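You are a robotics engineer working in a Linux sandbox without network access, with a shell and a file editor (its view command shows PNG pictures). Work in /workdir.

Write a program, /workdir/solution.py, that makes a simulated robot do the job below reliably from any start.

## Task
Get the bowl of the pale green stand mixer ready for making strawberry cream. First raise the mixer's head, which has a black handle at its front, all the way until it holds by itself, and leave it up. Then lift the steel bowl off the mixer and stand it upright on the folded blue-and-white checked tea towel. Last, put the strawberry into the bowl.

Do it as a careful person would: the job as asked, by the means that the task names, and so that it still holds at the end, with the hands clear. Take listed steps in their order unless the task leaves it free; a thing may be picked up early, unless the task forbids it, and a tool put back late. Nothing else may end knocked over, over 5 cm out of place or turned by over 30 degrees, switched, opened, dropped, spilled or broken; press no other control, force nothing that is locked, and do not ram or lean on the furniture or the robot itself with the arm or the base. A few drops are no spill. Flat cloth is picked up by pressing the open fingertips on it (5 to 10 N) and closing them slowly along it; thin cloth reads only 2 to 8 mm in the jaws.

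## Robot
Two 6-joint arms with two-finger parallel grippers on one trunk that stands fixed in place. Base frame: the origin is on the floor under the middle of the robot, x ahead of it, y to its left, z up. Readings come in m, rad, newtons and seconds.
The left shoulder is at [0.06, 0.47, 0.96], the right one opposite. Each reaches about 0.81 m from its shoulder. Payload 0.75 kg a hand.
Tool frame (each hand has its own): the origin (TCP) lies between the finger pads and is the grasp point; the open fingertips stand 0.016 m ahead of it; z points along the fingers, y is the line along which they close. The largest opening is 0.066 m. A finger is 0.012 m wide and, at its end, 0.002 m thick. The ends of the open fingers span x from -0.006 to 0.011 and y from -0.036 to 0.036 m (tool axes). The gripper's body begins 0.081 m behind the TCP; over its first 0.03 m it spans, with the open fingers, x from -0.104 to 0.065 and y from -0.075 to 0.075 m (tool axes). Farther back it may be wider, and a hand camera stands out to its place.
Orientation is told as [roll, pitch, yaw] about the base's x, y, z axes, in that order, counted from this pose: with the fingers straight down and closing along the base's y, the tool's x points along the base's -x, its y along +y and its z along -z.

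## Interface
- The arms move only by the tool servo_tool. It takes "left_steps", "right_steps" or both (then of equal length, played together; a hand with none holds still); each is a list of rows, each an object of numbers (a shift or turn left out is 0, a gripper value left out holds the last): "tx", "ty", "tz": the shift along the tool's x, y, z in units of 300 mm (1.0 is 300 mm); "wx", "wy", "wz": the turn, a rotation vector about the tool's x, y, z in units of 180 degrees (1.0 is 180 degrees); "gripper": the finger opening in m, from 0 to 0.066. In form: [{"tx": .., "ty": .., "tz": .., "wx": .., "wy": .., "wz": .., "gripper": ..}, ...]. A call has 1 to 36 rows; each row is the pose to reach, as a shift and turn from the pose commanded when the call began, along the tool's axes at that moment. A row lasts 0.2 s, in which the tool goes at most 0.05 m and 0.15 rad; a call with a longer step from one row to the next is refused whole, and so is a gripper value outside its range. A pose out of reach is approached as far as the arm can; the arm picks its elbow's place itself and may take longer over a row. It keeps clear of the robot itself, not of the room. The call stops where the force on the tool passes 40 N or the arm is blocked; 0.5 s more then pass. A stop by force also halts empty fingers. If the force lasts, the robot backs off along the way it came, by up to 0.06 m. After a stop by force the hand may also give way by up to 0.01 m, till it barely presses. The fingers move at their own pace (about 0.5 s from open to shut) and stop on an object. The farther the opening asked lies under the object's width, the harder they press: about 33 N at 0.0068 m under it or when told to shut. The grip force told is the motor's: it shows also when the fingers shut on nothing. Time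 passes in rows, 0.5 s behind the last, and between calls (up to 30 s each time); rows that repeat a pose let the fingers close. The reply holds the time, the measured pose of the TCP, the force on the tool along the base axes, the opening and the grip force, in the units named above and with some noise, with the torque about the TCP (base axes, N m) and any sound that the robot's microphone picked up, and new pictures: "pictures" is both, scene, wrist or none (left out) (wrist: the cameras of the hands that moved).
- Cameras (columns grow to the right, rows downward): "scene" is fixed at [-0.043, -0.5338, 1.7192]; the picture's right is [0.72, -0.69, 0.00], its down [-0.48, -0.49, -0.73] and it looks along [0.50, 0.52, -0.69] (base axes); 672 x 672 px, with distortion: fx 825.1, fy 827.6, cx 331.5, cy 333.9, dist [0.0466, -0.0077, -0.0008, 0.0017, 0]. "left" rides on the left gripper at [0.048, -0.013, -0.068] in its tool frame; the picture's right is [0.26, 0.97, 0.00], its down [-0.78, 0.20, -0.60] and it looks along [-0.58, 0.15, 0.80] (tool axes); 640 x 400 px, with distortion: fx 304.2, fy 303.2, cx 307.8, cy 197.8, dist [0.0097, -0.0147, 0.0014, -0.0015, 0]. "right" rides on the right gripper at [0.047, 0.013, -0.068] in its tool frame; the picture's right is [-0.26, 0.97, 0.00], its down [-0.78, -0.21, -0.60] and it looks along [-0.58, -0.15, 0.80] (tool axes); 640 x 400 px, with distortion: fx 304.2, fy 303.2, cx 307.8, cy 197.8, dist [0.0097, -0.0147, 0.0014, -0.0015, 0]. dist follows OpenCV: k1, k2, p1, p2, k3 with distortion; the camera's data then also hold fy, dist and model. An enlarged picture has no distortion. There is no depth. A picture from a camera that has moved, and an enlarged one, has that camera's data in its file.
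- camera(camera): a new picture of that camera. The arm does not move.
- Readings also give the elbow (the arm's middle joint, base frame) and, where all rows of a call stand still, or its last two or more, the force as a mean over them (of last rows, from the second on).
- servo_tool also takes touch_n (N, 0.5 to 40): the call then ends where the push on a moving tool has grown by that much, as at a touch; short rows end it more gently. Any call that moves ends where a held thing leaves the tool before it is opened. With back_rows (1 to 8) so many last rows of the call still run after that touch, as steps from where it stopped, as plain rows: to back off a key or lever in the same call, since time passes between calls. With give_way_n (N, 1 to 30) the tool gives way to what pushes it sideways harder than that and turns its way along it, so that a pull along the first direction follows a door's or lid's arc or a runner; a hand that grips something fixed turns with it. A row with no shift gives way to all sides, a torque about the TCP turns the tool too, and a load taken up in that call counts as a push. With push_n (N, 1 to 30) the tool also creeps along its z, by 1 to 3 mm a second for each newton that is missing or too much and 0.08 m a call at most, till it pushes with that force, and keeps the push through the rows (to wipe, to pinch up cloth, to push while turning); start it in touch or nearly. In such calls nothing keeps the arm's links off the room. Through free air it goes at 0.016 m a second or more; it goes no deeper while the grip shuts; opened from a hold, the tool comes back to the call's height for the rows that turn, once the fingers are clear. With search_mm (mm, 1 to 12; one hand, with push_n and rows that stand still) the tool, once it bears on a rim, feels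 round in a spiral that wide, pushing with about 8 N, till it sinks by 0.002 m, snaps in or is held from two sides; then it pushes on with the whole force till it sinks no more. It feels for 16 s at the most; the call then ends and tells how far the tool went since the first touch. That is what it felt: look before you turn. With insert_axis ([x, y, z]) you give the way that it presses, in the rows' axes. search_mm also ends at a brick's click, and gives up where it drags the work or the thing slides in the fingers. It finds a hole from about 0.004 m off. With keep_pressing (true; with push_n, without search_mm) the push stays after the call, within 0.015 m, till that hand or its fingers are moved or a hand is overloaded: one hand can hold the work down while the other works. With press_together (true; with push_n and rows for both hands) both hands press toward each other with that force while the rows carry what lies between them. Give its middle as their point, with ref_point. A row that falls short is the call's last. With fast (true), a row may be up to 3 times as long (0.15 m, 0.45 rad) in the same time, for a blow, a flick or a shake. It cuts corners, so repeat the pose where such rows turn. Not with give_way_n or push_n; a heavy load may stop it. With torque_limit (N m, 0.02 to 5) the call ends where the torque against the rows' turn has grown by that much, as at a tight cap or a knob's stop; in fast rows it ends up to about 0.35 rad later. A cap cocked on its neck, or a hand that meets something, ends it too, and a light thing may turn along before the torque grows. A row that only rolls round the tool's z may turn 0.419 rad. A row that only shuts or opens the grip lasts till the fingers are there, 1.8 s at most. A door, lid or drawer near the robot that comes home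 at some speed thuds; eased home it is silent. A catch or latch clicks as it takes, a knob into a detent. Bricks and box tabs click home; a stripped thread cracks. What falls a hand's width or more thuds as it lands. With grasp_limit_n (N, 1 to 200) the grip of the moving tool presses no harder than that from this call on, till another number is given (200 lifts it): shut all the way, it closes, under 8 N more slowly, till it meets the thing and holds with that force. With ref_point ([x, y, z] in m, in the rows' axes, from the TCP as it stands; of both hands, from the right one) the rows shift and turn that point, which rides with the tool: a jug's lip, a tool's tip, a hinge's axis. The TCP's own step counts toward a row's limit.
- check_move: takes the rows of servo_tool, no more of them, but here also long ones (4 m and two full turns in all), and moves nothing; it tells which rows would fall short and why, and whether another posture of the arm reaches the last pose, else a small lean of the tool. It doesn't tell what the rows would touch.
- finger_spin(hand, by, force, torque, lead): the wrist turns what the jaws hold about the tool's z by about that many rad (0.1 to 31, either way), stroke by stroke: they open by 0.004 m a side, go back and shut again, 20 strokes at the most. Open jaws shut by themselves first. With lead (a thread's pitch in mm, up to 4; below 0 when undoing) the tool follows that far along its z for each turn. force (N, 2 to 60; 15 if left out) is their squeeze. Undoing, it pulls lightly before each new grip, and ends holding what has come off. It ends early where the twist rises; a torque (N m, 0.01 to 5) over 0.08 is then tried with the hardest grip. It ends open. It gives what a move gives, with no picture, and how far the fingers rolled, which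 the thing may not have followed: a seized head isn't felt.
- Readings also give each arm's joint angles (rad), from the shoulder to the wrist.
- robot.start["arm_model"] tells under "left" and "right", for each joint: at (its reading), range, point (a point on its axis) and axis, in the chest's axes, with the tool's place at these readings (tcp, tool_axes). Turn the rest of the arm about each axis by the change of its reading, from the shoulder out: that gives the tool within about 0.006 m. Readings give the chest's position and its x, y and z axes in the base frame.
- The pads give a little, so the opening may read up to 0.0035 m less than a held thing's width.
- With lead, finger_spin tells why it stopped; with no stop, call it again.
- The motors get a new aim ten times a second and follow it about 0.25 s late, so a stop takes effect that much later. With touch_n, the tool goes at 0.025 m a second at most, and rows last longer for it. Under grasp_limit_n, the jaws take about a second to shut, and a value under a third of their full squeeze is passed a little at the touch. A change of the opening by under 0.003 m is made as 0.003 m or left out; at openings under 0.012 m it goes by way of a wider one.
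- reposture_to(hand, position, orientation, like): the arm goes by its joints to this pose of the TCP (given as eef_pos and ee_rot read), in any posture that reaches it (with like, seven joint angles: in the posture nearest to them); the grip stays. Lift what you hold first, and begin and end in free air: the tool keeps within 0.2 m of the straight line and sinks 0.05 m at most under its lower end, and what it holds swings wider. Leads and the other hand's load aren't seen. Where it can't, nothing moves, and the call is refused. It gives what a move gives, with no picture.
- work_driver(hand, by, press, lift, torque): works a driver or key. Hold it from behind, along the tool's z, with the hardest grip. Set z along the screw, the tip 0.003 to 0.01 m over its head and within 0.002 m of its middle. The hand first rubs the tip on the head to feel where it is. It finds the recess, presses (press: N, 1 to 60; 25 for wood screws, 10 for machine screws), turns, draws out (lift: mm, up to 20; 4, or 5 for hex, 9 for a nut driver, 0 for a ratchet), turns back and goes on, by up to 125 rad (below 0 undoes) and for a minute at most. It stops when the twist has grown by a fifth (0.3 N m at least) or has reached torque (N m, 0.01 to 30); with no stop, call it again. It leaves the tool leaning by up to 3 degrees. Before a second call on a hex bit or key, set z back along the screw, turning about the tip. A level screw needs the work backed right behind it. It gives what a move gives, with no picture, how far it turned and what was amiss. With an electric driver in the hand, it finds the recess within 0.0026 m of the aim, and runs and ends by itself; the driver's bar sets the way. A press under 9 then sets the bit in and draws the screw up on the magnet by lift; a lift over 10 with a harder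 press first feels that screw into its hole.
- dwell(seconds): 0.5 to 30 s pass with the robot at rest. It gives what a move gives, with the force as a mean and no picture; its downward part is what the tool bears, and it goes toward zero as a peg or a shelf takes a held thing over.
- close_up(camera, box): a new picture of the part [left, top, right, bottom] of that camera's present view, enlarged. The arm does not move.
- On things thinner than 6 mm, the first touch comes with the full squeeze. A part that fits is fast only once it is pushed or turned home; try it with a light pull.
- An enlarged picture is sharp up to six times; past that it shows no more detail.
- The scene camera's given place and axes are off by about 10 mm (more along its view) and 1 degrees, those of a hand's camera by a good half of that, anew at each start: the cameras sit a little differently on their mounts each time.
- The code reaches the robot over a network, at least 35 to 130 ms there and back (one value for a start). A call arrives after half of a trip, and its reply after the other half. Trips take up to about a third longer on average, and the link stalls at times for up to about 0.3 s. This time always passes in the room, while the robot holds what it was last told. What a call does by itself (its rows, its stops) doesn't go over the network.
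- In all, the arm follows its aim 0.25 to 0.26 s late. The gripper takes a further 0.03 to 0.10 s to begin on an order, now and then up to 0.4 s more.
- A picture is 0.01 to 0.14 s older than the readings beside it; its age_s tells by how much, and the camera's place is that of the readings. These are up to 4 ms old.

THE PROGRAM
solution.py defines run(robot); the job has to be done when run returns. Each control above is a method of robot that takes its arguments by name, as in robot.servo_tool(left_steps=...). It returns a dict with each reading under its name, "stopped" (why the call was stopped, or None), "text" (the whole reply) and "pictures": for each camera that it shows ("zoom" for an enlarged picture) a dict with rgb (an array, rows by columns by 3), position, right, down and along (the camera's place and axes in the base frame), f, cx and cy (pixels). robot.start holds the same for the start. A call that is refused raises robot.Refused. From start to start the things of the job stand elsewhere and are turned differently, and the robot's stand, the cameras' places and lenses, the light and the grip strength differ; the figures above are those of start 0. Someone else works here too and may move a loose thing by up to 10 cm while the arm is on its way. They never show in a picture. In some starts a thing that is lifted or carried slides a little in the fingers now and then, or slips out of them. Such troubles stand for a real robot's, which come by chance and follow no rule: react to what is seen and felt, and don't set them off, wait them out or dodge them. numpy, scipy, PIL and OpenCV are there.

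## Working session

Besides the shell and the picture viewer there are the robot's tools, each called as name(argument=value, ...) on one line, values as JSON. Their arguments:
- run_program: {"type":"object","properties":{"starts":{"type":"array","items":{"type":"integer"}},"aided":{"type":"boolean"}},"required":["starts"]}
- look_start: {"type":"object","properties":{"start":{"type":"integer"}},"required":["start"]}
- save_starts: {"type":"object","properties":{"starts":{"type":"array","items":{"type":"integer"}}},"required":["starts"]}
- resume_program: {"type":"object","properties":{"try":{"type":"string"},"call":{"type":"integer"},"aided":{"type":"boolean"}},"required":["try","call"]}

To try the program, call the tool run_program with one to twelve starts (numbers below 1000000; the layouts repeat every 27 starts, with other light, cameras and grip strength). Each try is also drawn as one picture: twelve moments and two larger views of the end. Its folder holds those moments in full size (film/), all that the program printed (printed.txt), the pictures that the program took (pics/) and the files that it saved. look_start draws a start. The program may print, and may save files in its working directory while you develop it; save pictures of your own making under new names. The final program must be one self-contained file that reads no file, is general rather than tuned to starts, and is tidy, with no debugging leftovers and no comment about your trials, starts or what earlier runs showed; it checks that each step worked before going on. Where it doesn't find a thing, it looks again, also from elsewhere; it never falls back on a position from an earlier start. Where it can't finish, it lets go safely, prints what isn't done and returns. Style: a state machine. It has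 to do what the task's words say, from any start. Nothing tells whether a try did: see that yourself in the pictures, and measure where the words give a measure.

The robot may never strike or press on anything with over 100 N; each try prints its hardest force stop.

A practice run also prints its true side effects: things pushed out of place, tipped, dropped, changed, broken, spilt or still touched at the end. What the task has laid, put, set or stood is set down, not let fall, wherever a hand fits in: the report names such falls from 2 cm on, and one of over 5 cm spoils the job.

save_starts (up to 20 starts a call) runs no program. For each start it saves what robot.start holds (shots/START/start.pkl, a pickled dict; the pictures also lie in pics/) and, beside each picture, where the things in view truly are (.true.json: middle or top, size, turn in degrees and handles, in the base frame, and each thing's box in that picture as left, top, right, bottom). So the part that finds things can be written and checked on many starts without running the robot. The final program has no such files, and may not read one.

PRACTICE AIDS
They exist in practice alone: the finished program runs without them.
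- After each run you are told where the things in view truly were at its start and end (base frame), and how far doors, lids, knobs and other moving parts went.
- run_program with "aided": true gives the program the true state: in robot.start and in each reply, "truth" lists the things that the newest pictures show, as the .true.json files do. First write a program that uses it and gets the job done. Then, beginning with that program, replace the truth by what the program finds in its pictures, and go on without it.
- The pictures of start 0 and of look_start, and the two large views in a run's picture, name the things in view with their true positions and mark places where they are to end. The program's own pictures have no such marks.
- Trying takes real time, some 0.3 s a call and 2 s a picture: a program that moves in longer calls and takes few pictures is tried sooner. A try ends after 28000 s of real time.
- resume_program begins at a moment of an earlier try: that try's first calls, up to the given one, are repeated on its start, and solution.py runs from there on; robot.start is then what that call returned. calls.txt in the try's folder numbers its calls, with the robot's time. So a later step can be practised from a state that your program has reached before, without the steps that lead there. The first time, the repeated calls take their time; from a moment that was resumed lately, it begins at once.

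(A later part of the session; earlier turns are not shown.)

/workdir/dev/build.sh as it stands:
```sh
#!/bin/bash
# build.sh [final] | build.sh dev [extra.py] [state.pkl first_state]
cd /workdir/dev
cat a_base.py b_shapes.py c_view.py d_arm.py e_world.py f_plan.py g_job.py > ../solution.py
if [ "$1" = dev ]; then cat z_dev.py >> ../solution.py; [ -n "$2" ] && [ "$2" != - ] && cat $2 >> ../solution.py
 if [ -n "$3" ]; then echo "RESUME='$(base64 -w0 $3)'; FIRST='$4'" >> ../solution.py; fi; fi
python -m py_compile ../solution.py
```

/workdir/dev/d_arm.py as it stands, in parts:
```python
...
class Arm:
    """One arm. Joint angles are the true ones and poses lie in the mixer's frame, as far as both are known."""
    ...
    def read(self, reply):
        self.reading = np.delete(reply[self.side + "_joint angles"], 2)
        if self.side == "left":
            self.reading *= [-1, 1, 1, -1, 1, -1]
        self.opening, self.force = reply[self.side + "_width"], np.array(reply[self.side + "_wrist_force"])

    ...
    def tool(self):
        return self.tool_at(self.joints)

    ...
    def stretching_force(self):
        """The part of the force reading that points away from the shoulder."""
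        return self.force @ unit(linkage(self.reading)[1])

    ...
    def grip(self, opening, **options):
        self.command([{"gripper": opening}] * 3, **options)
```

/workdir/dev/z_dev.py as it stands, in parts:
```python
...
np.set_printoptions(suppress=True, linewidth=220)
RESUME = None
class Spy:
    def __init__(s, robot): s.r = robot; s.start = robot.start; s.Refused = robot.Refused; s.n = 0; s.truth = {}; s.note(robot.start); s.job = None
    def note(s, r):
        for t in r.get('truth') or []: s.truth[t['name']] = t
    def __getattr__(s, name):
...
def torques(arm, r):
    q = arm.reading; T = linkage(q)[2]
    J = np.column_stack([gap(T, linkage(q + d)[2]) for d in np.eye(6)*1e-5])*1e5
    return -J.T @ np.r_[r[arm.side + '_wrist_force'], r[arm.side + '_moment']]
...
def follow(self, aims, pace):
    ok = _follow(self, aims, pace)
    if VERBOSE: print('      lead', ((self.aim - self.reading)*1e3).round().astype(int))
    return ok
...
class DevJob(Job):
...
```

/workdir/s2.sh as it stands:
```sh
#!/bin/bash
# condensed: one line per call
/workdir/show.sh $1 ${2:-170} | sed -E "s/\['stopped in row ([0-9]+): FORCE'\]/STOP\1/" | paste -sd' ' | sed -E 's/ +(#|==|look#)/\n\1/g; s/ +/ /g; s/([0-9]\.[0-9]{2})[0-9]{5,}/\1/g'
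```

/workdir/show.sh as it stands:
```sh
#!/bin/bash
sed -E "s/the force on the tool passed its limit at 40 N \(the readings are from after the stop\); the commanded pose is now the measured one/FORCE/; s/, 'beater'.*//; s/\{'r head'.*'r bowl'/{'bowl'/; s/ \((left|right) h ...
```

View /tmp/a.png

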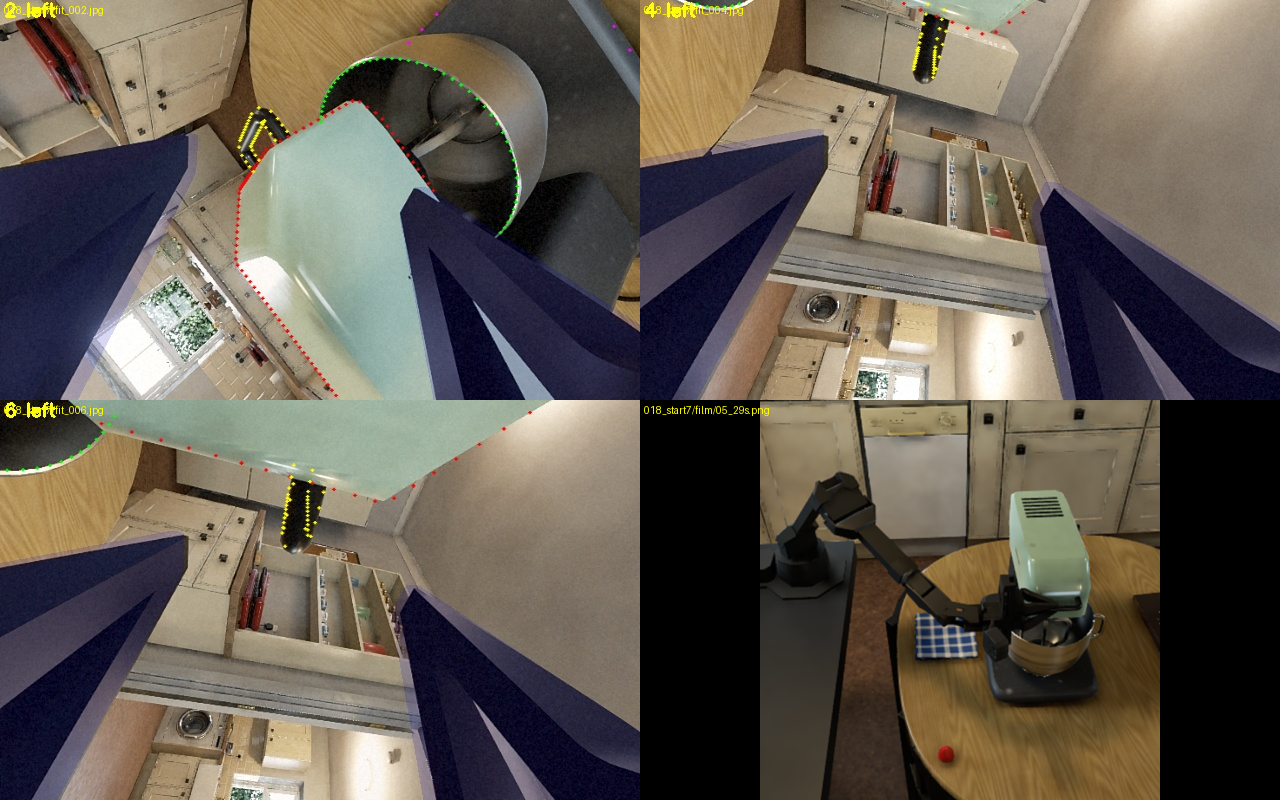

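```bash
cd /workdir; cat dev/x1.py dev/x2.py dev/x3.py; for r in 009_start1 010_start1 011_start1; do echo "--- $r"; ./s2.sh $r 150 | sed -n '10,34p' | cut -c1-190; done
```

```text
VERBOSE = True
def raise_head(self):
    grip, arm = self.hold, self.hold.arm
    polar = lambda p: np.arctan2(p[2], p[0])
    zero = polar(arm.tool[:3, 3]) - self.world.angle
    angle = 0
    for k in range(16):
        grip.point = about_y(angle) @ arm.tool[:3, 3]
        path = arm.trace(grip.arc(angle, angle + 2 * DEG), arm.joints)
        arm.play(path[1:], 0.2, loaded=True)
        angle = polar(arm.tool[:3, 3]) - zero
        print('angle', angle / DEG)
    return None
DevJob.raise_head = raise_head
def rep(arm, tag, r=None):
    r = r or arm.robot.last; arm.read(r); F = np.array(r['right_wrist_force']); e, w, T = linkage(arm.reading); u = unit(w); v = np.cross(u, [0, 1, 0])
    print(tag, 't', round(r['t'], 1), 'q', arm.reading[1:3].round(3), 'lead', ((arm.aim - arm.reading)*1e3).round()[1:3], 'Frad', (F@u).round(1), 'Fperp', (F@v).round(1), 'tau2', np.cross(w, -F)[1].round(2), 'tau3', np.cross(w - e, -F)[1].round(2), 'STOP' if r['stopped'] else '', [l for l in r['text'].split('\n') if l.startswith('stops')])
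Arm.command = _command
def find_mixer(self):
    arm = self.arms['right']; Q = lambda b: np.array([-0.3*0, 1.15 - b/2 - 0.196, b + 0.196, 0, -0.3, 0])
    arm.play([Q(1.5)]); rep(arm, 'there')
    arm.play([Q(1.2)], 0.3); rep(arm, 'out')
    for k in range(4): rep(arm, 'dwell', self.robot.dwell(seconds=2))
    for b in (1.1, 1.0, .9, .8, .7, .6, .5, .4, .3): arm.play([Q(b)], 0.15); rep(arm, f'out {b}')
    for b in (.4, .6, .9): arm.play([Q(b)], 0.3); rep(arm, f'in {b}')
    for b0, b in zip((.9, .8, .7, .6, .5, .4), (.8, .7, .6, .5, .4, .3)):
        a = Q(b) + arm.sag; a[1] = arm.reading[1] + arm.sag[1]; a[2] -= DEAD_BAND[2]
        arm.follow(list(np.linspace(arm.aim, a, 20)), 0.3); rep(arm, f'elbow {b}')
        a = Q(b) + arm.sag; a[2] = arm.reading[2] + arm.sag[2]; a[1] += DEAD_BAND[1]
        arm.follow(list(np.linspace(arm.aim, a, 20)), 0.3); rep(arm, f'shoulder {b}')
    arm.play([Q(.9)], 0.3); rep(arm, 'in')
    for b in (.85, .8, .75, .7, .65, .6, .55, .5): arm.play([Q(b)], 0.012); rep(arm, f'slow {b}')
DevJob.find_mixer = find_mixer
def raise_head(self):
    grip, arm = self.hold, self.hold.arm
    a0 = arm.aim.copy(); a1 = a0 + [0, -0.06, -0.02, 0.02, 0, 0]
    for k in range(3):
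        for a in (a1, a0): arm.follow(list(np.linspace(arm.aim, a, 20)), 0.4)
    arm.grip(0.03); arm.grip(0.03); print(arm.aim - arm.reading)
    r = self.robot.last
    r2 = self.robot.check_move(left_steps=[{'tx': 0.0}]); print(r2['text'])
    r2 = self.robot.reposture_to(hand='left', position=r['left_eef_pos'], orientation=r['left_ee_rot']); print(r['text']); print(r2['text'])
    return None
DevJob.raise_head = raise_head
--- 009_start1
#8 t=15 l rows=2 F=[-15.1, 18.0, 0.6] w=0.04 g=0.1 p [304 -58 56] q [-0.93 0.88 0.92 -1.48 -1.2 -0.25]
#9 t=16 l rows=3 F=[-18.6, 20.4, -0.4] w=0.04 g=0.1 p [297 -29 56] q [-0.88 0.95 0.79 -1.49 -1.15 -0.18]
#10 t=17 l rows=3 F=[-18.0, 20.0, 0.6] w=0.0107 g=33.4 p [297 -29 56] q [-0.88 0.95 0.79 -1.49 -1.15 -0.18]
== raise_head call 10 cpu 4 {'bowl': (None, [0.658, 0.18, 0.866], 0), ' towel': (None, [0.42, 0.3, 0.758], 0), 'wberry': (None, [0.474, -0.026, 0.768]
#11 t=19 l rows=6 F=[4.8, -4.8, 0.7] w=0.0107 g=33.1 STOP6 p [296 -29 55] q [-0.88 0.92 0.8 -1.56 -1.12 -0.23] angle -0.02
#12 t=21 l rows=7 F=[5.1, -5.4, -0.1] w=0.0107 g=33.1 STOP7 p [296 -29 57] q [-0.88 0.92 0.81 -1.55 -1.12 -0.23] angle 0.33
#13 t=23 l rows=6 F=[4.6, -3.8, -0.1] w=0.0107 g=33.3 STOP6 p [296 -29 57] q [-0.88 0.92 0.82 -1.54 -1.12 -0.24] angle 0.35
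#14 t=25 l rows=6 F=[4.4, -2.6, -0.5] w=0.0107 g=33.2 STOP6 p [296 -29 55] q [-0.88 0.92 0.82 -1.56 -1.12 -0.24] angle -0.06
#15 t=27 l rows=7 F=[5.2, -5.2, -0.5] w=0.0107 g=33.4 STOP7 p [295 -29 57] q [-0.88 0.92 0.82 -1.54 -1.13 -0.24] angle 0.35
#16 t=29 l rows=6 F=[3.5, -2.1, -0.7] w=0.0107 g=32.7 STOP6 p [296 -30 56] q [-0.88 0.91 0.83 -1.55 -1.12 -0.25] angle 0.10
#17 t=31 l rows=6 F=[4.3, -3.7, -0.3] w=0.0107 g=33.4 STOP6 p [295 -29 56] q [-0.88 0.91 0.83 -1.55 -1.12 -0.24] angle 0.23
#18 t=32 l rows=6 F=[5.8, -4.4, -0.6] w=0.0107 g=33.1 STOP6 p [295 -30 58] q [-0.88 0.91 0.83 -1.54 -1.12 -0.24] angle 0.45
#19 t=34 l rows=6 F=[5.1, -4.9, 0.6] w=0.0107 g=33.3 STOP6 p [295 -30 56] q [-0.88 0.91 0.83 -1.55 -1.12 -0.25] angle 0.26
#20 t=36 l rows=6 F=[6.0, -5.6, 1.0] w=0.0107 g=33.0 STOP6 p [295 -30 55] q [-0.88 0.91 0.83 -1.55 -1.12 -0.24] angle 0.03
#21 t=38 l rows=6 F=[6.2, -6.7, 0.2] w=0.0107 g=32.9 STOP6 p [294 -30 57] q [-0.88 0.91 0.84 -1.52 -1.13 -0.25] angle 0.45
#22 t=40 l rows=6 F=[5.2, -3.7, 0.9] w=0.0107 g=33.0 STOP6 p [293 -29 58] q [-0.87 0.9 0.84 -1.53 -1.12 -0.24] angle 0.63
#23 t=42 l rows=6 F=[6.0, -8.0, 0.5] w=0.0107 g=32.8 STOP6 p [293 -30 57] q [-0.87 0.9 0.84 -1.54 -1.12 -0.25] angle 0.45
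#24 t=43 l rows=6 F=[6.3, -4.4, 0.4] w=0.0107 g=33.1 STOP6 p [293 -30 57] q [-0.87 0.9 0.84 -1.54 -1.12 -0.25] angle 0.48
== release_handle call 24 cpu 4 {'bowl': (None, [0.658, 0.18, 0.866], 0), ' towel': (None, [0.42, 0.3, 0.758], 0), 'wberry': (None, [0.474, -0.026, 0.
#25 t=44 l rows=1 F=[22.6, -22.4, -1.0] w=0.0104 g=32.8 p [293 -30 56] q [-0.87 0.9 0.86 -1.52 -1.12 -0.26]
#26 t=46 l rows=3 F=[3.2, -1.8, -4.3] w=0.0244 g=0.1 p [292 -31 57] q [-0.88 0.9 0.86 -1.52 -1.13 -0.26]
#27 t=48 l rows=7 F=[13.3, -19.6, -3.0] w=0.0244 g=0.1 p [ 315 -122 80] q [-1.04 0.74 1.11 -1.48 -1.31 -0.31]
#28 t=49 l rows=3 F=[9.9, -15.9, -3.2] w=0.0659 g=0.1 p [ 314 -122 82] q [-1.04 0.74 1.11 -1.48 -1.31 -0.31]
== check_head call 28 cpu 4 {'bowl': (None, [0.658, 0.18, 0.866], 0), ' towel': (None, [0.42, 0.3, 0.758], 0), 'wberry': (None, [0.474, -0.026, 0.768] seen angle 1.95
--- 010_start1
#19 t=33 l rows=9 F=[7.5, -7.5, 1.7] w=0.0107 g=33.2 STOP7 p [297 -29 58] q [-0.88 0.93 0.81 -1.52 -1.13 -0.21] lead [0 0 0 0 0 0] tau [ 1.33 0.33 1.26 -0.6 -1.7 0. ] angle 0.44
#20 t=35 l rows=9 F=[6.5, -6.9, 0.8] w=0.0107 g=33.3 STOP9 p [297 -29 58] q [-0.88 0.93 0.8 -1.53 -1.13 -0.2 ] lead [0 0 0 0 0 0] tau [ 1.38 -0.19 0.85 -0.41 -1.58 0. ] angle 0.40
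#21 t=37 l rows=9 F=[5.1, -6.6, 1.2] w=0.0107 g=33.1 STOP9 p [297 -29 58] q [-0.88 0.93 0.8 -1.52 -1.13 -0.21] lead [0 0 0 0 0 0] tau [ 1.76 0.16 0.93 -0.45 -1.45 0. ] angle 0.50
#22 t=40 l rows=9 F=[5.9, -5.9, 2.4] w=0.0107 g=33.0 STOP9 p [297 -29 59] q [-0.88 0.93 0.81 -1.52 -1.13 -0.21] lead [0 0 0 0 0 0] tau [ 1.05 0.96 1.4 -0.66 -1.31 0. ] angle 0.60
#23 t=42 l rows=9 F=[22.3, -20.3, -18.2] w=0.0107 g=33.1 p [297 -30 59] q [-0.88 0.93 0.8 -1.52 -1.14 -0.2 ] lead [ 3 -87 -2 24 -17 -6] tau [ 2.8 -14.4 -5.41 2.36 -5.47 0. ] angle 0.62
#24 t=43 l rows=2 F=[6.1, -6.3, 1.2] w=0.0107 g=33.4 STOP2 p [296 -29 60] q [-0.88 0.93 0.8 -1.52 -1.14 -0.21] lead [0 0 0 0 0 0] tau [ 1.2 0.11 0.94 -0.45 -1.44 0. ] angle 0.88
#25 t=45 l rows=11 F=[6.5, -6.0, 0.9] w=0.0107 g=33.2 STOP6 p [297 -29 59] q [-0.88 0.93 0.81 -1.52 -1.13 -0.21] lead [0 0 0 0 0 0] tau [ 0.87 -0.08 0.84 -0.4 -1.4 0. ] angle 0.67
#26 t=47 l rows=11 F=[7.8, -8.9, 0.5] w=0.0107 g=32.4 STOP7 p [296 -30 60] q [-0.88 0.93 0.81 -1.52 -1.13 -0.21] lead [0 0 0 0 0 0] tau [ 2.01 -0.59 0.85 -0.43 -2.03 0. ] angle 0.78
--- 011_start1
#8 t=16 l rows=1 F=[-0.3, 1.1, -7.8] w=0.0659 g=0.0 p [299 -76 53] q [-0.9 0.66 1.35 1.89 0.97 -0.52] lead [ -3 -43 -8 -9 3 -4] tau [-0.46 -4.75 -3.16 1.24 0.6 0. ]
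look#9 left True head:7/20 handle:20/36 rim:14/15 foot:0/0 shift [-0.1 -0.2 -0.2] [0.2 0.1 0.1] |z| 0.4 mixer err [ 7. -10. -0. 2.]
#10 t=18 l rows=3 F=[2.9, -2.2, -5.4] w=0.04 g=0.0 p [299 -75 57] q [-0.9 0.66 1.34 1.89 0.98 -0.52]
#11 t=19 l rows=2 F=[-13.5, 13.6, 0.8] w=0.04 g=0.0 p [299 -60 66] q [-0.88 0.68 1.27 1.87 0.94 -0.49] lead [ 2 -4 0 0 -7 -15] tau [-2.17 2.24 -1.7 0.94 -2.67 0. ]
#12 t=20 l rows=1 F=[0.3, -3.4, 3.9] w=0.04 g=0.0 p [298 -58 56] q [-0.87 0.69 1.28 1.89 0.94 -0.51] lead [-1 -2 8 -6 -5 -5] tau [ 1.71 2.25 1.86 -0.85 0.22 0. ]
#13 t=22 l rows=4 F=[-14.3, 14.0, 0.4] w=0.04 g=0.0 p [298 -28 56] q [-0.83 0.76 1.15 1.86 0.88 -0.44] lead [ -2 1 -11 -11 1 -2] tau [-2.56 1.86 -1.78 0.93 -2.74 0. ]
#14 t=23 l rows=3 F=[-15.7, 17.1, 1.7] w=0.0107 g=32.6 p [298 -27 55] q [-0.83 0.76 1.14 1.85 0.88 -0.42]
== raise_head call 14 cpu 4 {'bowl': (None, [0.658, 0.18, 0.866], 0), ' towel': (None, [0.42, 0.3, 0.758], 0), 'wberry': (None, [0.474, -0.026, 0.768]
#15 t=24 l rows=3 F=[6.9, -9.9, -6.1] w=0.0107 g=32.7 p [299 -28 55] q [-0.83 0.76 1.14 1.85 0.88 -0.43] lead [ 4 -47 8 2 -7 -28] tau [ 3.01 -4.97 -1.35 0.21 2.39 0. ] angle -0.21 -0.0
#16 t=25 l rows=2 F=[12.5, -17.8, -7.5] w=0.0107 g=33.0 p [299 -28 55] q [-0.83 0.76 1.14 1.85 0.88 -0.44] lead [ 3 -56 0 4 2 -15] tau [ 5.38 -6.66 -1. -0.12 4.01 0. ] angle -0.12 0.0
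#17 t=26 l rows=1 F=[12.5, -14.7, -9.6] w=0.0107 g=32.9 p [299 -28 55] q [-0.83 0.76 1.14 1.85 0.88 -0.44] lead [ 5 -66 2 5 5 -14] tau [ 3.62 -7.87 -2.08 0.39 3.62 0. ] angle -0.15 0.0
#18 t=27 l rows=1 F=[24.7, -28.1, -10.4] w=0.0107 g=33.6 p [299 -28 56] q [-0.83 0.76 1.14 1.85 0.88 -0.44] lead [ 6 -71 3 6 8 -12] tau [ 6.62 -9.87 -0.68 -0.41 6.27 0. ] angle 0.04 0.0
#19 t=28 l rows=1 F=[22.9, -24.6, -11.9] w=0.0107 g=32.7 p [299 -28 55] q [-0.83 0.76 1.14 1.85 0.88 -0.45] lead [ 6 -76 3 5 8 -12] tau [ 5.32 -10.53 -1.63 0.03 5.74 0. ] angle -0.10 0.0
#20 t=29 l rows=1 F=[17.1, -16.0, -14.9] w=0.0107 g=33.5 p [299 -28 55] q [-0.83 0.76 1.14 1.85 0.88 -0.45] lead [ 7 -80 5 6 10 -12] tau [ 2.63 -11.7 -3.85 1.05 4.35 0. ] angle -0.10 0.1
#21 t=30 l rows=1 F=[25.0, -24.7, -12.4] w=0.0107 g=32.9 p [299 -28 56] q [-0.83 0.76 1.14 1.85 0.88 -0.45] lead [ 7 -80 7 7 11 -12] tau [ 4.59 -11.02 -1.72 0.1 5.82 0. ] angle 0.14 0.1
#22 t=30 l rows=1 F=[25.9, -25.3, -12.8] w=0.0107 g=32.8 p [299 -28 56] q [-0.83 0.76 1.14 1.85 0.88 -0.45] lead [ 7 -81 9 7 10 -11] tau [ 4.59 -11.37 -1.78 0.12 5.98 0. ] angle 0.14 0.2
#23 t=31 l rows=1 F=[25.2, -23.9, -13.2] w=0.0107 g=32.6 p [299 -28 57] q [-0.83 0.76 1.14 1.85 0.88 -0.45] lead [ 7 -81 11 4 10 -10] tau [ 4.06 -11.52 -2.1 0.27 5.75 0. ] angle 0.19 0.2
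#24 t=32 l rows=1 F=[-1.2, 3.0, -2.1] w=0.0107 g=33.3 STOP1 p [298 -28 57] q [-0.83 0.76 1.14 1.85 0.87 -0.45] lead [0 0 0 0 0 0] tau [-1.25 -1.14 -1.15 0.51 -0.39 0. ] angle 0.35 0.2
#25 t=34 l rows=6 F=[-3.1, 3.8, -1.0] w=0.0107 g=32.9 STOP6 p [298 -28 56] q [-0.83 0.76 1.15 1.85 0.87 -0.46] lead [0 0 0 0 0 0] tau [-0.99 -0.27 -0.89 0.4 -0.64 0. ] angle 0.16 0.2
#26 t=36 l rows=8 F=[14.8, -15.5, -20.6] w=0.0107 g=33.3 p [298 -28 60] q [-0.83 0.76 1.13 1.83 0.88 -0.45] lead [ 4 -78 -23 16 16 0] tau [ 3.23 -15.4 -6.46 1.99 4.67 0. ] angle 0.80 1.0
#27 t=38 l rows=1 F=[1.2, -1.2, -0.2] w=0.0107 g=32.6 STOP1 p [298 -28 61] q [-0.83 0.76 1.13 1.83 0.88 -0.46] lead [0 0 0 0 0 0] tau [ 0.23 -0.28 0.08 -0.05 0.25 0. ] angle 0.97 1.1
#28 t=40 l rows=8 F=[-2.2, 2.9, -1.5] w=0.0107 g=33.2 STOP8 p [297 -28 61] q [-0.83 0.75 1.13 1.83 0.88 -0.45] lead [0 0 0 0 0 0] tau [-0.82 -0.68 -0.95 0.41 -0.44 0. ] angle 1.04 1.0
#29 t=42 l rows=8 F=[19.9, -23.7, -22.2] w=0.0107 g=32.7 p [297 -28 60] q [-0.83 0.76 1.13 1.83 0.88 -0.46] lead [ 11 -93 -11 26 5 -9] tau [ 5.97 -17.24 -6.23 1.7 6.36 0. ] angle 0.83 1.1
#30 t=44 l rows=2 F=[-6.5, 9.7, -3.9] w=0.0107 g=32.8 p [297 -28 61] q [-0.83 0.75 1.13 1.82 0.88 -0.45] lead [ 13 -101 -15 38 10 -18] tau [-3.06 -1.59 -2.67 1.2 -1.57 0. ] angle 1.09 1.1
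#31 t=45 l rows=2 F=[0.5, -1.3, -6.9] w=0.0107 g=33.0 p [297 -28 61] q [-0.83 0.75 1.13 1.82 0.88 -0.45] lead [ 15 -113 -21 39 12 -17] tau [ 0.55 -4.66 -2.72 0.94 0.78 0. ] angle 1.09 1.1
```

```bash
cd /workdir; ./s2.sh 018_start3 150 | sed -n '11,36p' | cut -c1-190; echo;  ./s2.sh 018_start28 150 | sed -n '12,140p' | awk 'NR%8==0' | cut -c1-190
```

```text
#9 t=18 r rows=3 F=[-12.2, -7.3, -2.6] w=0.04 g=0.1 p [313 -6 55] q [ 0.59 0.06 1.94 -0.04 0.1 -1.63] lead [ -4 3 -9 72 -8 -68]
#10 t=19 r rows=3 F=[-4.9, -2.9, 1.2] w=0.0107 g=32.8 p [310 -5 60] q [ 0.59 0.06 1.93 -0.05 0.09 -1.63]
== raise_head call 10 cpu 5 {'head': -0.0, 'bowl': [0.593, -0.126, 0.866, 0], 'strawberry': [0.39, -0.134, 0.768, 0]}
#11 t=21 r rows=4 F=[-12.9, -7.4, -14.1] w=0.0107 g=32.9 p [310 -5 60] q [ 0.59 0.06 1.92 0.01 0.11 -1.69] lead [ -3 -33 -18 72 -8 -53] angle 0.05
#12 t=21 r rows=1 F=[-10.1, -5.1, -11.2] w=0.0107 g=32.9 p [309 -6 61] q [ 0.59 0.06 1.92 0.03 0.11 -1.72] lead [ -2 -40 -23 39 -18 -21] angle 0.23
#13 t=22 r rows=2 F=[-11.3, -7.5, -15.1] w=0.0107 g=33.4 p [309 -6 62] q [ 0.59 0.06 1.92 0.01 0.11 -1.7 ] lead [ -2 -45 -26 61 -26 -45] angle 0.43
#14 t=23 r rows=1 F=[-12.5, -8.2, -17.1] w=0.0107 g=32.9 p [308 -7 64] q [ 0.59 0.06 1.92 -0.02 0.11 -1.67] lead [ -3 -49 -32 89 -27 -73] angle 0.70
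#15 t=24 r rows=1 F=[-12.2, -4.6, -15.2] w=0.0107 g=33.0 p [305 -6 77] q [ 0.59 0.05 1.9 0.05 0.1 -1.73] lead [ -2 -45 -22 31 -24 -16] angle 3.26
#16 t=26 r rows=4 F=[-6.9, -2.4, -12.4] w=0.0107 g=33.2 p [298 -6 97] q [ 0.59 0.04 1.88 0.05 0.05 -1.71] lead [ -2 -43 -19 23 -14 -11] angle 7.11
#17 t=27 r rows=5 F=[-8.2, -1.7, -15.2] w=0.0107 g=32.9 p [288 -9 124] q [ 0.6 0.04 1.85 -0.01 -0. -1.64] lead [ -9 -38 -15 77 -22 -68] angle 12.30
#18 t=29 r rows=5 F=[-17.9, -9.4, -7.2] w=0.0107 g=33.2 p [275 -4 149] q [ 0.6 0.06 1.8 0.14 -0.07 -1.75] lead [ 4 -11 -15 -62 -14 70] angle 17.35
#19 t=31 r rows=10 F=[-18.8, -8.2, -7.9] w=0.0107 g=32.7 p [261 -5 171] q [ 0.61 0.09 1.74 0.08 -0.12 -1.68] lead [ -7 -8 -17 -7 -20 16] angle 22.32
#20 t=34 r rows=7 F=[-16.7, -7.3, -7.9] w=0.0105 g=33.2 p [243 -4 193] q [ 0.62 0.14 1.67 0.11 -0.18 -1.69] lead [-12 -12 -14 -40 -19 43] angle 27.38
#21 t=36 r rows=8 F=[-20.6, -9.1, -9.7] w=0.0085 g=33.0 p [224 -3 212] q [ 0.62 0.2 1.58 0.06 -0.25 -1.62] lead [ -5 -13 -16 9 -15 -8] angle 32.39
#22 t=37 r rows=6 F=[-22.2, -9.7, -10.6] w=0.008 g=32.9 p [203 -4 229] q [ 0.63 0.27 1.47 0.07 -0.29 -1.61] lead [ -9 -9 -15 -3 -25 -3] angle 37.45
#23 t=39 r rows=6 F=[-22.7, -12.3, -8.9] w=0.008 g=32.7 p [183 -3 246] q [ 0.63 0.35 1.36 0.08 -0.35 -1.6 ] lead [ -8 -5 -21 -9 -14 -3] angle 42.45
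#24 t=41 r rows=4 F=[-24.0, -11.1, -9.9] w=0.008 g=33.1 p [173 -3 253] q [ 0.64 0.39 1.29 0.08 -0.36 -1.6 ] lead [-13 -10 -10 -13 -18 0] angle 44.75
#25 t=42 r rows=4 F=[-22.9, -9.8, -7.4] w=0.0077 g=33.1 p [163 -3 260] q [ 0.64 0.44 1.22 0.07 -0.38 -1.58] lead [-14 -6 -9 -4 -16 -11] angle 47.00
#26 t=43 r rows=4 F=[-22.7, -10.3, -7.2] w=0.0077 g=33.1 p [152 -3 267] q [ 0.64 0.48 1.14 0.09 -0.39 -1.59] lead [-18 -4 -3 -17 -15 3] angle 49.32
#27 t=50 r rows=28 F=[-6.4, 0.2, 4.8] w=0.0067 g=33.0 p [143 -2 271] q [ 0.64 0.53 1.07 0.07 -0.39 -1.57] lead [-14 4 10 2 -20 -13] angle 51.26
#28 t=51 r rows=30 F=[8.2, 5.0, 4.7] w=0.006 g=33.1 STOP5 p [140 -1 272] q [ 0.65 0.54 1.04 0.14 -0.34 -1.63] lead [0 0 0 0 0 0] angle 51.77
== release_handle call 28 cpu 5 {'head': 50.0, 'bowl': [0.593, -0.126, 0.866, 0], 'strawberry': [0.39, -0.134, 0.768, 0]}
#29 t=52 r rows=2 F=[-1.5, 1.9, -4.2] w=0.006 g=32.8 p [140 0 272] q [ 0.65 0.54 1.04 0.19 -0.34 -1.68] lead [-10 -11 -2 19 -1 -19]
#30 t=54 r rows=3 F=[5.3, 4.8, 1.2] w=0.024 g=0.0 p [142 8 272] q [ 0.64 0.54 1.04 0.19 -0.34 -1.69]
#31 t=56 r rows=10 F=[17.3, 9.7, 2.7] w=0.024 g=0.0 p [229 5 264] q [ 0.61 0.23 1.56 0.07 -0.59 -1.58] lead [ 0 -23 1 0 9 5]
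#32 t=58 r rows=3 F=[15.8, 9.2, 1.3] w=0.0658 g=0.1 p [230 5 264] q [ 0.61 0.23 1.56 0.08 -0.59 -1.59]

#16 t=25 l rows=1 F=[-0.7, 0.4, -18.0] w=0.0106 g=33.0 p [298 -28 58] q [-0.84 0.77 1.13 1.83 0.89 -0.44] lead [ 7 -77 -10 19 13 -13] angle 0.36
#24 t=32 l rows=1 F=[3.9, -13.9, -23.4] w=0.0106 g=32.8 p [298 -28 64] q [-0.84 0.77 1.12 1.83 0.89 -0.44] lead [ 15 -103 -21 19 1 -11] angle 1.47
#32 t=39 l rows=1 F=[-5.2, -5.1, -23.0] w=0.0106 g=33.4 p [298 -28 67] q [-0.84 0.76 1.11 1.82 0.89 -0.44] lead [ 15 -102 -18 28 1 -13] angle 2.08
#40 t=46 l rows=1 F=[-7.5, -1.7, -23.9] w=0.0108 g=33.1 p [297 -27 74] q [-0.84 0.76 1.1 1.81 0.89 -0.44] lead [ 16 -105 -12 28 -4 -17] angle 3.35
#48 t=53 l rows=1 F=[-7.4, -3.6, -23.5] w=0.0108 g=33.1 p [295 -23 84] q [-0.83 0.76 1.07 1.79 0.88 -0.44] lead [ 17 -104 -9 27 -10 -14] angle 5.28
== release_handle call 55 cpu 4 {'head': 7.1, 'bowl': [0.659, 0.18, 0.866, 0], 'strawberry': [0.474, -0.026, 0.768, 0]}
```

```bash
cd /workdir/dev; sed -i "/print(' ' \* 1500/d" z_dev.py
python - <<'E'
s=open('z_dev.py').read()
s=s.replace("RESUME = None\n","RESUME = None\nimport builtins\ndef print(*a):\n    with open('log.txt', 'a') as f: builtins.print(*a, file=f)\n",1)
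open('z_dev.py','w').write(s)
E
cat > ../show.sh <<'E'
#!/bin/bash
cut -c1-${2:-200} /workdir/runs/$1/log.txt
E
cat > x4.py <<'E'
Arm.command = _command
def rep(arm, tag):
    r = arm.robot.last
    print(tag, 't', round(r['t'], 1), 'p', (arm.tool[:3, 3]*1e3).round(), 'q', arm.reading.round(3), 'lead', ((arm.aim - arm.reading)*1e3).round(), 'tau', torques(arm, r).round(1), 'F', r[arm.side+'_wrist_force'], r['stopped'] or '')
def raise_head(self):
    arm = self.hold.arm
    arm.grip(0.02); rep(arm, 'open')
    for k in range(16):
        a = arm.aim.copy(); a[1] = arm.reading[1] - min(0.03 + 0.01*k, 0.14)
        for j in (2, 3, 4, 5): a[j] = Q0[j] + (arm.aim[j] - arm.reading[j]) if False else a[j]
        ok = arm.follow(list(np.linspace(arm.aim, a, 10)), 0.3); rep(arm, k)
        if not ok: break
    return None
DevJob.raise_head = raise_head
E
./build.sh dev x4.py ../runs/013_start1/state_012_raise_head.pkl raise_head
```

```text
(no output)
```

resume_program(try="013_start1", call=12, aided=true)

```text
start 1: the program ran to its end; ended at 31 s after 9 calls; force stops 1, the hardest at 40 N; side effects: mixer head is still touched; mixer head was not taken as far as it goes; picture: runs/019_start1/film.png
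truly, at the start (base frame, m): stand mixer head middle [0.64, 0.261, 1.036], turned to -0.0 degrees (shut 0.0, open 50.0); mixer bowl middle [0.658, 0.18, 0.866], turned 0.0 degrees; folded tea towel middle [0.42, 0.3, 0.758], turned 0.0 degrees; hulled strawberry middle [0.474, -0.026, 0.768], turned -145.0 degrees
truly, at the end (base frame, m): stand mixer head middle [0.64, 0.261, 1.036], turned to 0.1 degrees (shut 0.0, open 50.0); mixer bowl middle [0.658, 0.18, 0.866], turned 0.0 degrees; folded tea towel middle [0.42, 0.3, 0.758], turned 0.0 degrees; hulled strawberry middle [0.474, -0.026, 0.768], turned -145.0 degrees; stand mixer beater middle [0.64, 0.18, 0.882], turned to -0.0 degrees (shut 0.0, open 180.0); stand mixer speed dial middle [0.713, 0.335, 1.038], turned to 0.0 degrees (shut 0.0, open 120.0); stand mixer middle [0.64, 0.25, 0.862], turned 0.0 degrees; dining table middle [0.75, 0.248, 0.375], turned 3.0 degrees
truly, parts that move: stand mixer head turns from 0 (shut) to 50 (open) degrees: -0 at the start, -0 to 0.1 on the way, 0.1 at the end; stand mixer beater turns from 0 (shut) to 180 (open) degrees: -0 at the start, -0 to -0 on the way, -0 at the end; stand mixer speed dial turns from 0 (shut) to 120 (open) degrees: 0 at the start, 0 to 0 on the way, 0 at the end
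```

```bash
cd /workdir; ./show.sh $(ls runs | tail -1) 260
```

```text
== raise_head call 12 cpu 1 {'head': -0.0, 'bowl': [0.658, 0.18, 0.866, 0], 'strawberry': [0.474, -0.026, 0.768, 0]}
open t 22.5 p [301. -30.  54.] q [-0.819  0.761  1.152  1.855  0.93  -0.45 ] lead [  0.  -6.   1.   2.  -0. -13.] tau [-1.7  1.4 -1.5  0.7 -2.1  0. ] F [-11.6, 10.8, 0.2] 
0 t 23.6 p [301. -30.  56.] q [-0.819  0.761  1.148  1.857  0.93  -0.45 ] lead [  0. -30.   5.   0.  -0. -13.] tau [-0.3 -1.7 -1.8  0.7 -0.3  0. ] F [-3.9, 3.1, -3.2] 
1 t 24.4 p [301. -30.  56.] q [-0.819  0.761  1.148  1.857  0.93  -0.452] lead [  0. -40.   5.   0.  -0. -11.] tau [-0.3 -3.4 -2.2  0.8  0.3  0. ] F [-0.5, 0.9, -5.2] 
2 t 25.6 p [301. -30.  55.] q [-0.819  0.761  1.147  1.852  0.929 -0.447] lead [  0. -50.   6.   5.   1. -16.] tau [ 0.8 -4.6 -2.7  0.9  0.9  0. ] F [0.3, -1.6, -6.8] 
3 t 26.5 p [301. -30.  60.] q [-0.819  0.754  1.147  1.855  0.929 -0.454] lead [  0. -53.   6.   2.   1.  -9.] tau [ 2.8 -6.6 -1.5  0.2  3.2  0. ] F [12.1, -13.1, -7.7] 
4 t 27.5 p [301. -30.  60.] q [-0.819  0.752  1.148  1.847  0.925 -0.447] lead [  0. -68.   5.  10.   5. -16.] tau [ 2.6 -8.9 -2.8  0.7  3.5  0. ] F [13.0, -13.4, -11.1] 
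5 t 28.4 p [301. -30.  60.] q [-0.819  0.752  1.148  1.847  0.925 -0.452] lead [  0. -80.   5.  10.   5. -11.] tau [  4.3 -10.2  -3.1   0.7   4.3   0. ] F [13.9, -17.0, -12.6] 
6 t 29.3 p [301. -31.  61.] q [-0.819  0.75   1.148  1.847  0.925 -0.454] lead [  0. -88.   5.  10.   5.  -9.] tau [  5.4 -13.2  -3.2   0.6   6.2   0. ] F [23.4, -25.3, -15.6] 
7 t 30.6 p [301. -31.  61.] q [-0.819  0.749  1.148  1.843  0.923 -0.457] lead [0. 0. 0. 0. 0. 0.] tau [-1.1  0.2 -0.6  0.3 -0.8  0. ] F [-3.2, 4.1, -0.3] stopped in row 1 (left hand): the force on the tool passed its limit at 40 N (the readings are from after
```

```bash
cd /workdir/dev; cat > x4.py <<'E'
Arm.command = _command
def rep(arm, tag):
    r = arm.robot.last
    print(tag, 't', round(r['t'], 1), 'p', (arm.tool[:3, 3]*1e3).round(), 'q', arm.reading.round(3), 'lead', ((arm.aim - arm.reading)*1e3).round(), 'Frad', arm.stretching_force.round(1), 'F', r[arm.side+'_wrist_force'], r[arm.side+'_moment'], (r['stopped'] or '')[:70])
def raise_head(self):
    arm = self.hold.arm
    arm.grip(0.02); rep(arm, 'open')
    e = 0; q0 = arm.reading.copy()
    for k in range(30):
        a = arm.aim.copy(); L = min(0.05 + 0.01*k, 0.10 + 0.002*k, 0.15); a[1] = arm.reading[1] - L
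        e += 0.0003*arm.stretching_force
        a[2] = arm.reading[2] - 0.25*(L - 0.04) - e
        a[3] = q0[3] + 0.3*(L - 0.04)
        ok = arm.follow(list(np.linspace(arm.aim, a, 10)), 0.3); rep(arm, k)
        if not ok: break
    return None
DevJob.raise_head = raise_head
E
./build.sh dev x4.py ../runs/013_start1/state_012_raise_head.pkl raise_head
```

```text
(no output)
```

resume_program(try="013_start1", call=12, aided=true)

```text
start 1: the program ran to its end; ended at 67 s after 31 calls; force stops 0; side effects: mixer head was not taken as far as it goes; picture: runs/020_start1/film.png
truly, at the start (base frame, m): stand mixer head middle [0.64, 0.261, 1.036], turned to -0.0 degrees (shut 0.0, open 50.0); mixer bowl middle [0.658, 0.18, 0.866], turned 0.0 degrees; folded tea towel middle [0.42, 0.3, 0.758], turned 0.0 degrees; hulled strawberry middle [0.474, -0.026, 0.768], turned -145.0 degrees
truly, at the end (base frame, m): stand mixer head middle [0.64, 0.269, 1.051], turned to 7.3 degrees (shut 0.0, open 50.0); mixer bowl middle [0.658, 0.18, 0.866], turned 0.0 degrees; folded tea towel middle [0.42, 0.3, 0.758], turned 0.0 degrees; hulled strawberry middle [0.474, -0.026, 0.768], turned -145.0 degrees
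truly, parts that move: stand mixer head turns from 0 (shut) to 50 (open) degrees: -0 at the start, -0 to 7.3 on the way, 7.3 at the end; stand mixer beater turns from 0 (shut) to 180 (open) degrees: -0 at the start, -0 to -0 on the way, 0 at the end; stand mixer speed dial turns from 0 (shut) to 120 (open) degrees: 0 at the start, 0 to 0 on the way, 0 at the end
```

```bash
cd /workdir; ./show.sh $(ls runs | tail -1) 260
```

```text
== raise_head call 12 cpu 0 {'head': -0.0, 'bowl': [0.658, 0.18, 0.866, 0], 'strawberry': [0.474, -0.026, 0.768, 0]}
open t 22.5 p [301. -30.  54.] q [-0.819  0.761  1.152  1.855  0.93  -0.45 ] lead [  0.  -6.   1.   2.  -0. -13.] Frad -15.6 F [-11.6, 10.8, 0.2] [0.07, -0.21, 0.21] 
0 t 23.8 p [301. -30.  55.] q [-0.819  0.761  1.148  1.855  0.93  -0.449] lead [  0. -50.   6.   3.  -0. -14.] Frad 5.6 F [4.3, -5.0, -6.4] [-0.07, 0.17, -0.13] 
1 t 24.6 p [301. -30.  60.] q [-0.819  0.757  1.141  1.85   0.93  -0.443] lead [  0. -56.   5.  11.  -0. -20.] Frad -7.1 F [-3.8, 4.0, -10.8] [0.09, -0.18, 0.2] 
2 t 25.7 p [301. -30.  60.] q [-0.819  0.757  1.14   1.845  0.929 -0.445] lead [  0. -70.  -1.  19.   1. -18.] Frad -5.2 F [-3.1, 1.5, -13.4] [0.08, 0.21, -0.23] 
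3 t 26.5 p [302. -30.  61.] q [-0.819  0.756  1.141  1.854  0.929 -0.461] lead [  0. -79.  -4.  13.   1.  -2.] Frad 24.0 F [16.8, -20.4, -13.8] [-0.08, 0.2, 0.36] 
4 t 27.6 p [301. -30.  62.] q [-0.819  0.756  1.138  1.847  0.929 -0.45 ] lead [  0. -90. -10.  23.   1. -13.] Frad -0.2 F [1.2, -2.8, -19.6] [0.13, -0.04, -0.07] 
5 t 28.4 p [302. -29.  62.] q [-0.819  0.756  1.136  1.847  0.927 -0.45 ] lead [   0. -100.  -13.   26.    3.  -13.] Frad 0.3 F [0.3, -4.7, -21.4] [0.09, -0.01, 0.28] 
6 t 29.2 p [302. -29.  63.] q [-0.819  0.756  1.134  1.847  0.925 -0.456] lead [   0. -110.  -16.   29.    5.   -7.] Frad 4.0 F [4.8, -6.4, -24.9] [-0.05, 0.12, 0.29] 
7 t 30.1 p [301. -28.  64.] q [-0.817  0.756  1.133  1.848  0.925 -0.452] lead [  -2. -114.  -19.   29.    5.  -11.] Frad 9.7 F [8.4, -10.8, -24.3] [-0.1, 0.34, 0.25] 
8 t 31.0 p [302. -28.  70.] q [-0.817  0.756  1.119  1.85   0.929 -0.45 ] lead [  -2. -116.  -10.   28.    1.  -13.] Frad 14.7 F [13.0, -13.6, -23.8] [-0.03, 0.39, -0.19] 
9 t 32.0 p [302. -26.  77.] q [-0.815  0.756  1.103  1.85   0.929 -0.447] lead [  -4. -118.  -13.   28.    1.  -16.] Frad 8.5 F [8.0, -10.5, -26.0] [0.02, 0.07, 0.25] 
10 t 32.8 p [303. -25.  87.] q [-0.815  0.756  1.08   1.852  0.929 -0.447] lead [  -4. -120.   -9.   27.    1.  -16.] Frad 14.2 F [13.7, -13.3, -25.1] [-0.14, 0.3, -0.07] 
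11 t 33.9 p [307. -28. 125.] q [-0.82   0.73   1.035  1.866  0.925 -0.443] lead [  1. -96.   9.  14.   5. -20.] Frad 21.5 F [16.7, -18.5, -12.1] [-0.08, -0.02, 0.07] 
12 t 35.4 p [297. -36. 197.] q [-0.819  0.66   0.981  1.876  0.929 -0.449] lead [  0. -54.  11.   4.   1. -14.] Frad 0.3 F [2.4, -1.1, -6.3] [-0.01, 0.13, -0.33] 
13 t 37.4 p [281. -50. 268.] q [-0.82   0.585  0.929  1.874  0.929 -0.443] lead [  1. -51.   8.   7.   1. -20.] Frad -2.1 F [1.1, 0.7, -5.6] [0.05, 0.14, -0.34] 
14 t 39.4 p [258. -72. 341.] q [-0.822  0.501  0.881  1.878  0.929 -0.449] lead [  3. -44.   4.   3.   1. -14.] Frad -2.9 F [1.3, 0.4, -6.6] [0.12, -0.09, -0.16] 
15 t 41.7 p [ 227. -100.  412.] q [-0.822  0.417  0.826  1.878  0.929 -0.445] lead [  3. -46.  12.   4.   1. -18.] Frad -3.8 F [0.5, 0.0, -6.7] [0.06, -0.05, -0.03] 
16 t 43.9 p [ 188. -136.  479.] q [-0.824  0.321  0.785  1.88   0.93  -0.45 ] lead [  5. -36.  -2.   3.  -0. -13.] Frad -2.7 F [0.6, -2.1, -6.0] [-0.11, 0.08, 0.0] 
17 t 46.4 p [ 139. -180.  544.] q [-0.824  0.223  0.735  1.887  0.929 -0.457] lead [  5. -36.   7.  -4.   1.  -6.] Frad -0.2 F [2.8, -1.8, -2.9] [-0.04, 0.04, -0.08] 
18 t 48.8 p [  82. -235.  603.] q [-0.831  0.11   0.695  1.892  0.93  -0.457] lead [ 12. -23.  -3.  -8.  -0.  -6.] Frad 8.4 F [5.9, -5.7, 4.8] [-0.07, 0.1, -0.08] 
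19 t 51.4 p [  11. -296.  652.] q [-0.833 -0.007  0.648  1.897  0.934 -0.457] lead [ 14. -21.   1. -13.  -4.  -6.] Frad -6.5 F [0.5, 0.3, -7.2] [-0.09, 0.07, -0.08] 
20 t 54.1 p [ -66. -368.  690.] q [-0.848 -0.122  0.579  1.904  0.932 -0.443] lead [ 29. -25.  24. -19.  -2. -20.] Frad -8.6 F [2.0, 1.4, -9.0] [0.18, -0.03, -0.24] 
21 t 56.9 p [-154. -449.  710.] q [-0.899 -0.262  0.539  1.967  0.939 -0.457] lead [ 80.  -2.  -2. -81.  -9.  -6.] Frad 4.2 F [4.6, -0.8, 3.9] [0.26, -0.12, -0.21] 
22 t 60.2 p [-213. -491.  712.] q [-2.007 -0.34   0.489  2.937  1.033 -0.304] lead [ 1188.   -66.     6. -1051.  -103.  -159.] Frad -19.7 F [1.8, 2.1, -19.7] [0.44, 0.13, -2.48] 
23 t 61.0 p [-212. -489.  712.] q [-2.039 -0.34   0.487  2.955  1.033 -0.304] lead [ 1220.  -146.   -37. -1068.  -103.  -159.] Frad -17.9 F [2.2, 2.7, -17.9] [0.43, 0.2, -2.64] 
24 t 61.9 p [-213. -489.  712.] q [-2.037 -0.34   0.485  2.955  1.033 -0.304] lead [ 1218.  -148.   -32. -1068.  -103.  -159.] Frad -16.2 F [1.3, 2.1, -16.2] [0.39, 0.17, -2.62] 
25 t 62.7 p [-213. -490.  712.] q [-2.037 -0.339  0.485  2.955  1.033 -0.304] lead [ 1218.  -151.   -30. -1067.  -103.  -159.] Frad -14.9 F [0.9, 2.4, -14.9] [0.39, 0.21, -2.62] 
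26 t 63.6 p [-213. -489.  711.] q [-2.033 -0.339  0.485  2.951  1.037 -0.304] lead [ 1214.  -150.   -25. -1063.  -107.  -159.] Frad 2.2 F [1.2, 1.3, 2.2] [0.23, 0.16, -2.38] 
27 t 64.5 p [-213. -489.  711.] q [-2.03  -0.339  0.485  2.946  1.037 -0.304] lead [ 1211.  -150.   -26. -1058.  -107.  -159.] Frad -14.8 F [0.7, 1.9, -14.8] [0.12, 0.39, -2.56] 
28 t 65.3 p [-213. -496.  712.] q [-2.005 -0.339  0.497  2.96   1.042 -0.302] lead [ 1186.  -150.   -33. -1072.  -112.  -161.] Frad 19.0 F [-0.2, -0.6, 19.0] [0.26, -0.21, -0.25] 
29 t 66.9 p [-210. -496.  711.] q [-1.56  -0.346  0.52   2.578  1.03  -0.382] lead [ 741. -143.  -50. -690. -100.  -81.] Frad 16.9 F [-0.8, -2.5, 16.9] [-0.28, 0.21, 0.15] 
```

```bash
cd /workdir; for r in runs/0{05,06,07,08,09,11,12,13,14,15,16,17,18}_*; do echo $r $(grep -E "^== (release|check)" $r/printed.txt | sed -E "s/.*== (re|ch)[a-z_]* call [0-9]+ cpu [0-9]+ \{'(r )?head': \(?([-0-9.]+).*/\1:\3/" | cut -c1-20) $(grep "seen angle" $r/printed.txt | cut -c1-18); done; ./s2.sh 018_start28 2>/dev/null| tail -1; tail -12 runs/018_start28/printed.txt | cut -c1-170
```

```text
runs/005_start11
runs/006_start2
runs/007_start11
runs/008_start0
runs/008_start11
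runs/008_start3
runs/009_start1 re:0.4 ch:0.2 seen angle 1.95435
runs/009_start11 re:43.5 ch:43.4 seen angle 43.3535
runs/009_start2 re:50.0 ch:50.0 seen angle 50.2341
runs/011_start1 re:11.4 ch:11.3 seen angle 12.8373
runs/011_start11 re:46.4 ch:46.4 seen angle 46.1765
runs/012_start11
runs/013_start1 re:5.0 ch:5.0 seen angle 7.05384
runs/013_start11 re:46.2 ch:46.2 seen angle 45.9966
runs/014_start1
runs/015_start1
runs/016_start1
runs/017_start1 re:16.2 ch:16.7 seen angle 17.9998
runs/018_start14 re:48.6 ch:48.9 seen angle 48.8683
runs/018_start15 re:48.2
runs/018_start28 re:7.1 ch:7.2 seen angle None
runs/018_start3 re:50.0 ch:49.9 seen angle 50.2232
runs/018_start4 re:50.0 ch:50.0 seen angle 50.3849
runs/018_start7 re:4.3 ch:0.1 seen angle 2.12525

      lead [  21 -108   -5   32  -12  -18]
angle 6.66310863297244
== release_handle call 55 cpu 4 {'head': 7.1, 'bowl': [0.659, 0.18, 0.866, 0], 'strawberry': [0.474, -0.026, 0.768, 0]}
   #56 t=60 l rows=5 F=[-17.8, 18.9, -6.5] w=0.0106 g=33.2 p [295 -21  93] q [-0.83  0.75  1.04  1.75  0.87 -0.43]
      lead [ -1 -19  -2  10  -2 -15]
   #57 t=62 l rows=3 F=[-3.7, 3.9, -1.7] w=0.0238 g=0.1 p [296 -21  95] q [-0.83  0.75  1.04  1.76  0.87 -0.43]
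   #58 t=64 l rows=7 F=[13.7, -15.8, -2.3] w=0.0238 g=0.1 p [ 299 -111  114] q [-0.97  0.52  1.38  1.8   1.01 -0.52]
      lead [ -1 -41   6 -10   2  -9]
   #59 t=65 l rows=3 F=[11.6, -14.0, -1.6] w=0.0655 g=0.0 p [ 298 -112  115] q [-0.97  0.52  1.39  1.79  1.01 -0.52]
== check_head call 59 cpu 4 {'head': 7.2, 'bowl': [0.659, 0.18, 0.866, 0], 'strawberry': [0.474, -0.026, 0.768, 0]}
seen angle None
                                                                                                                                                                          
```

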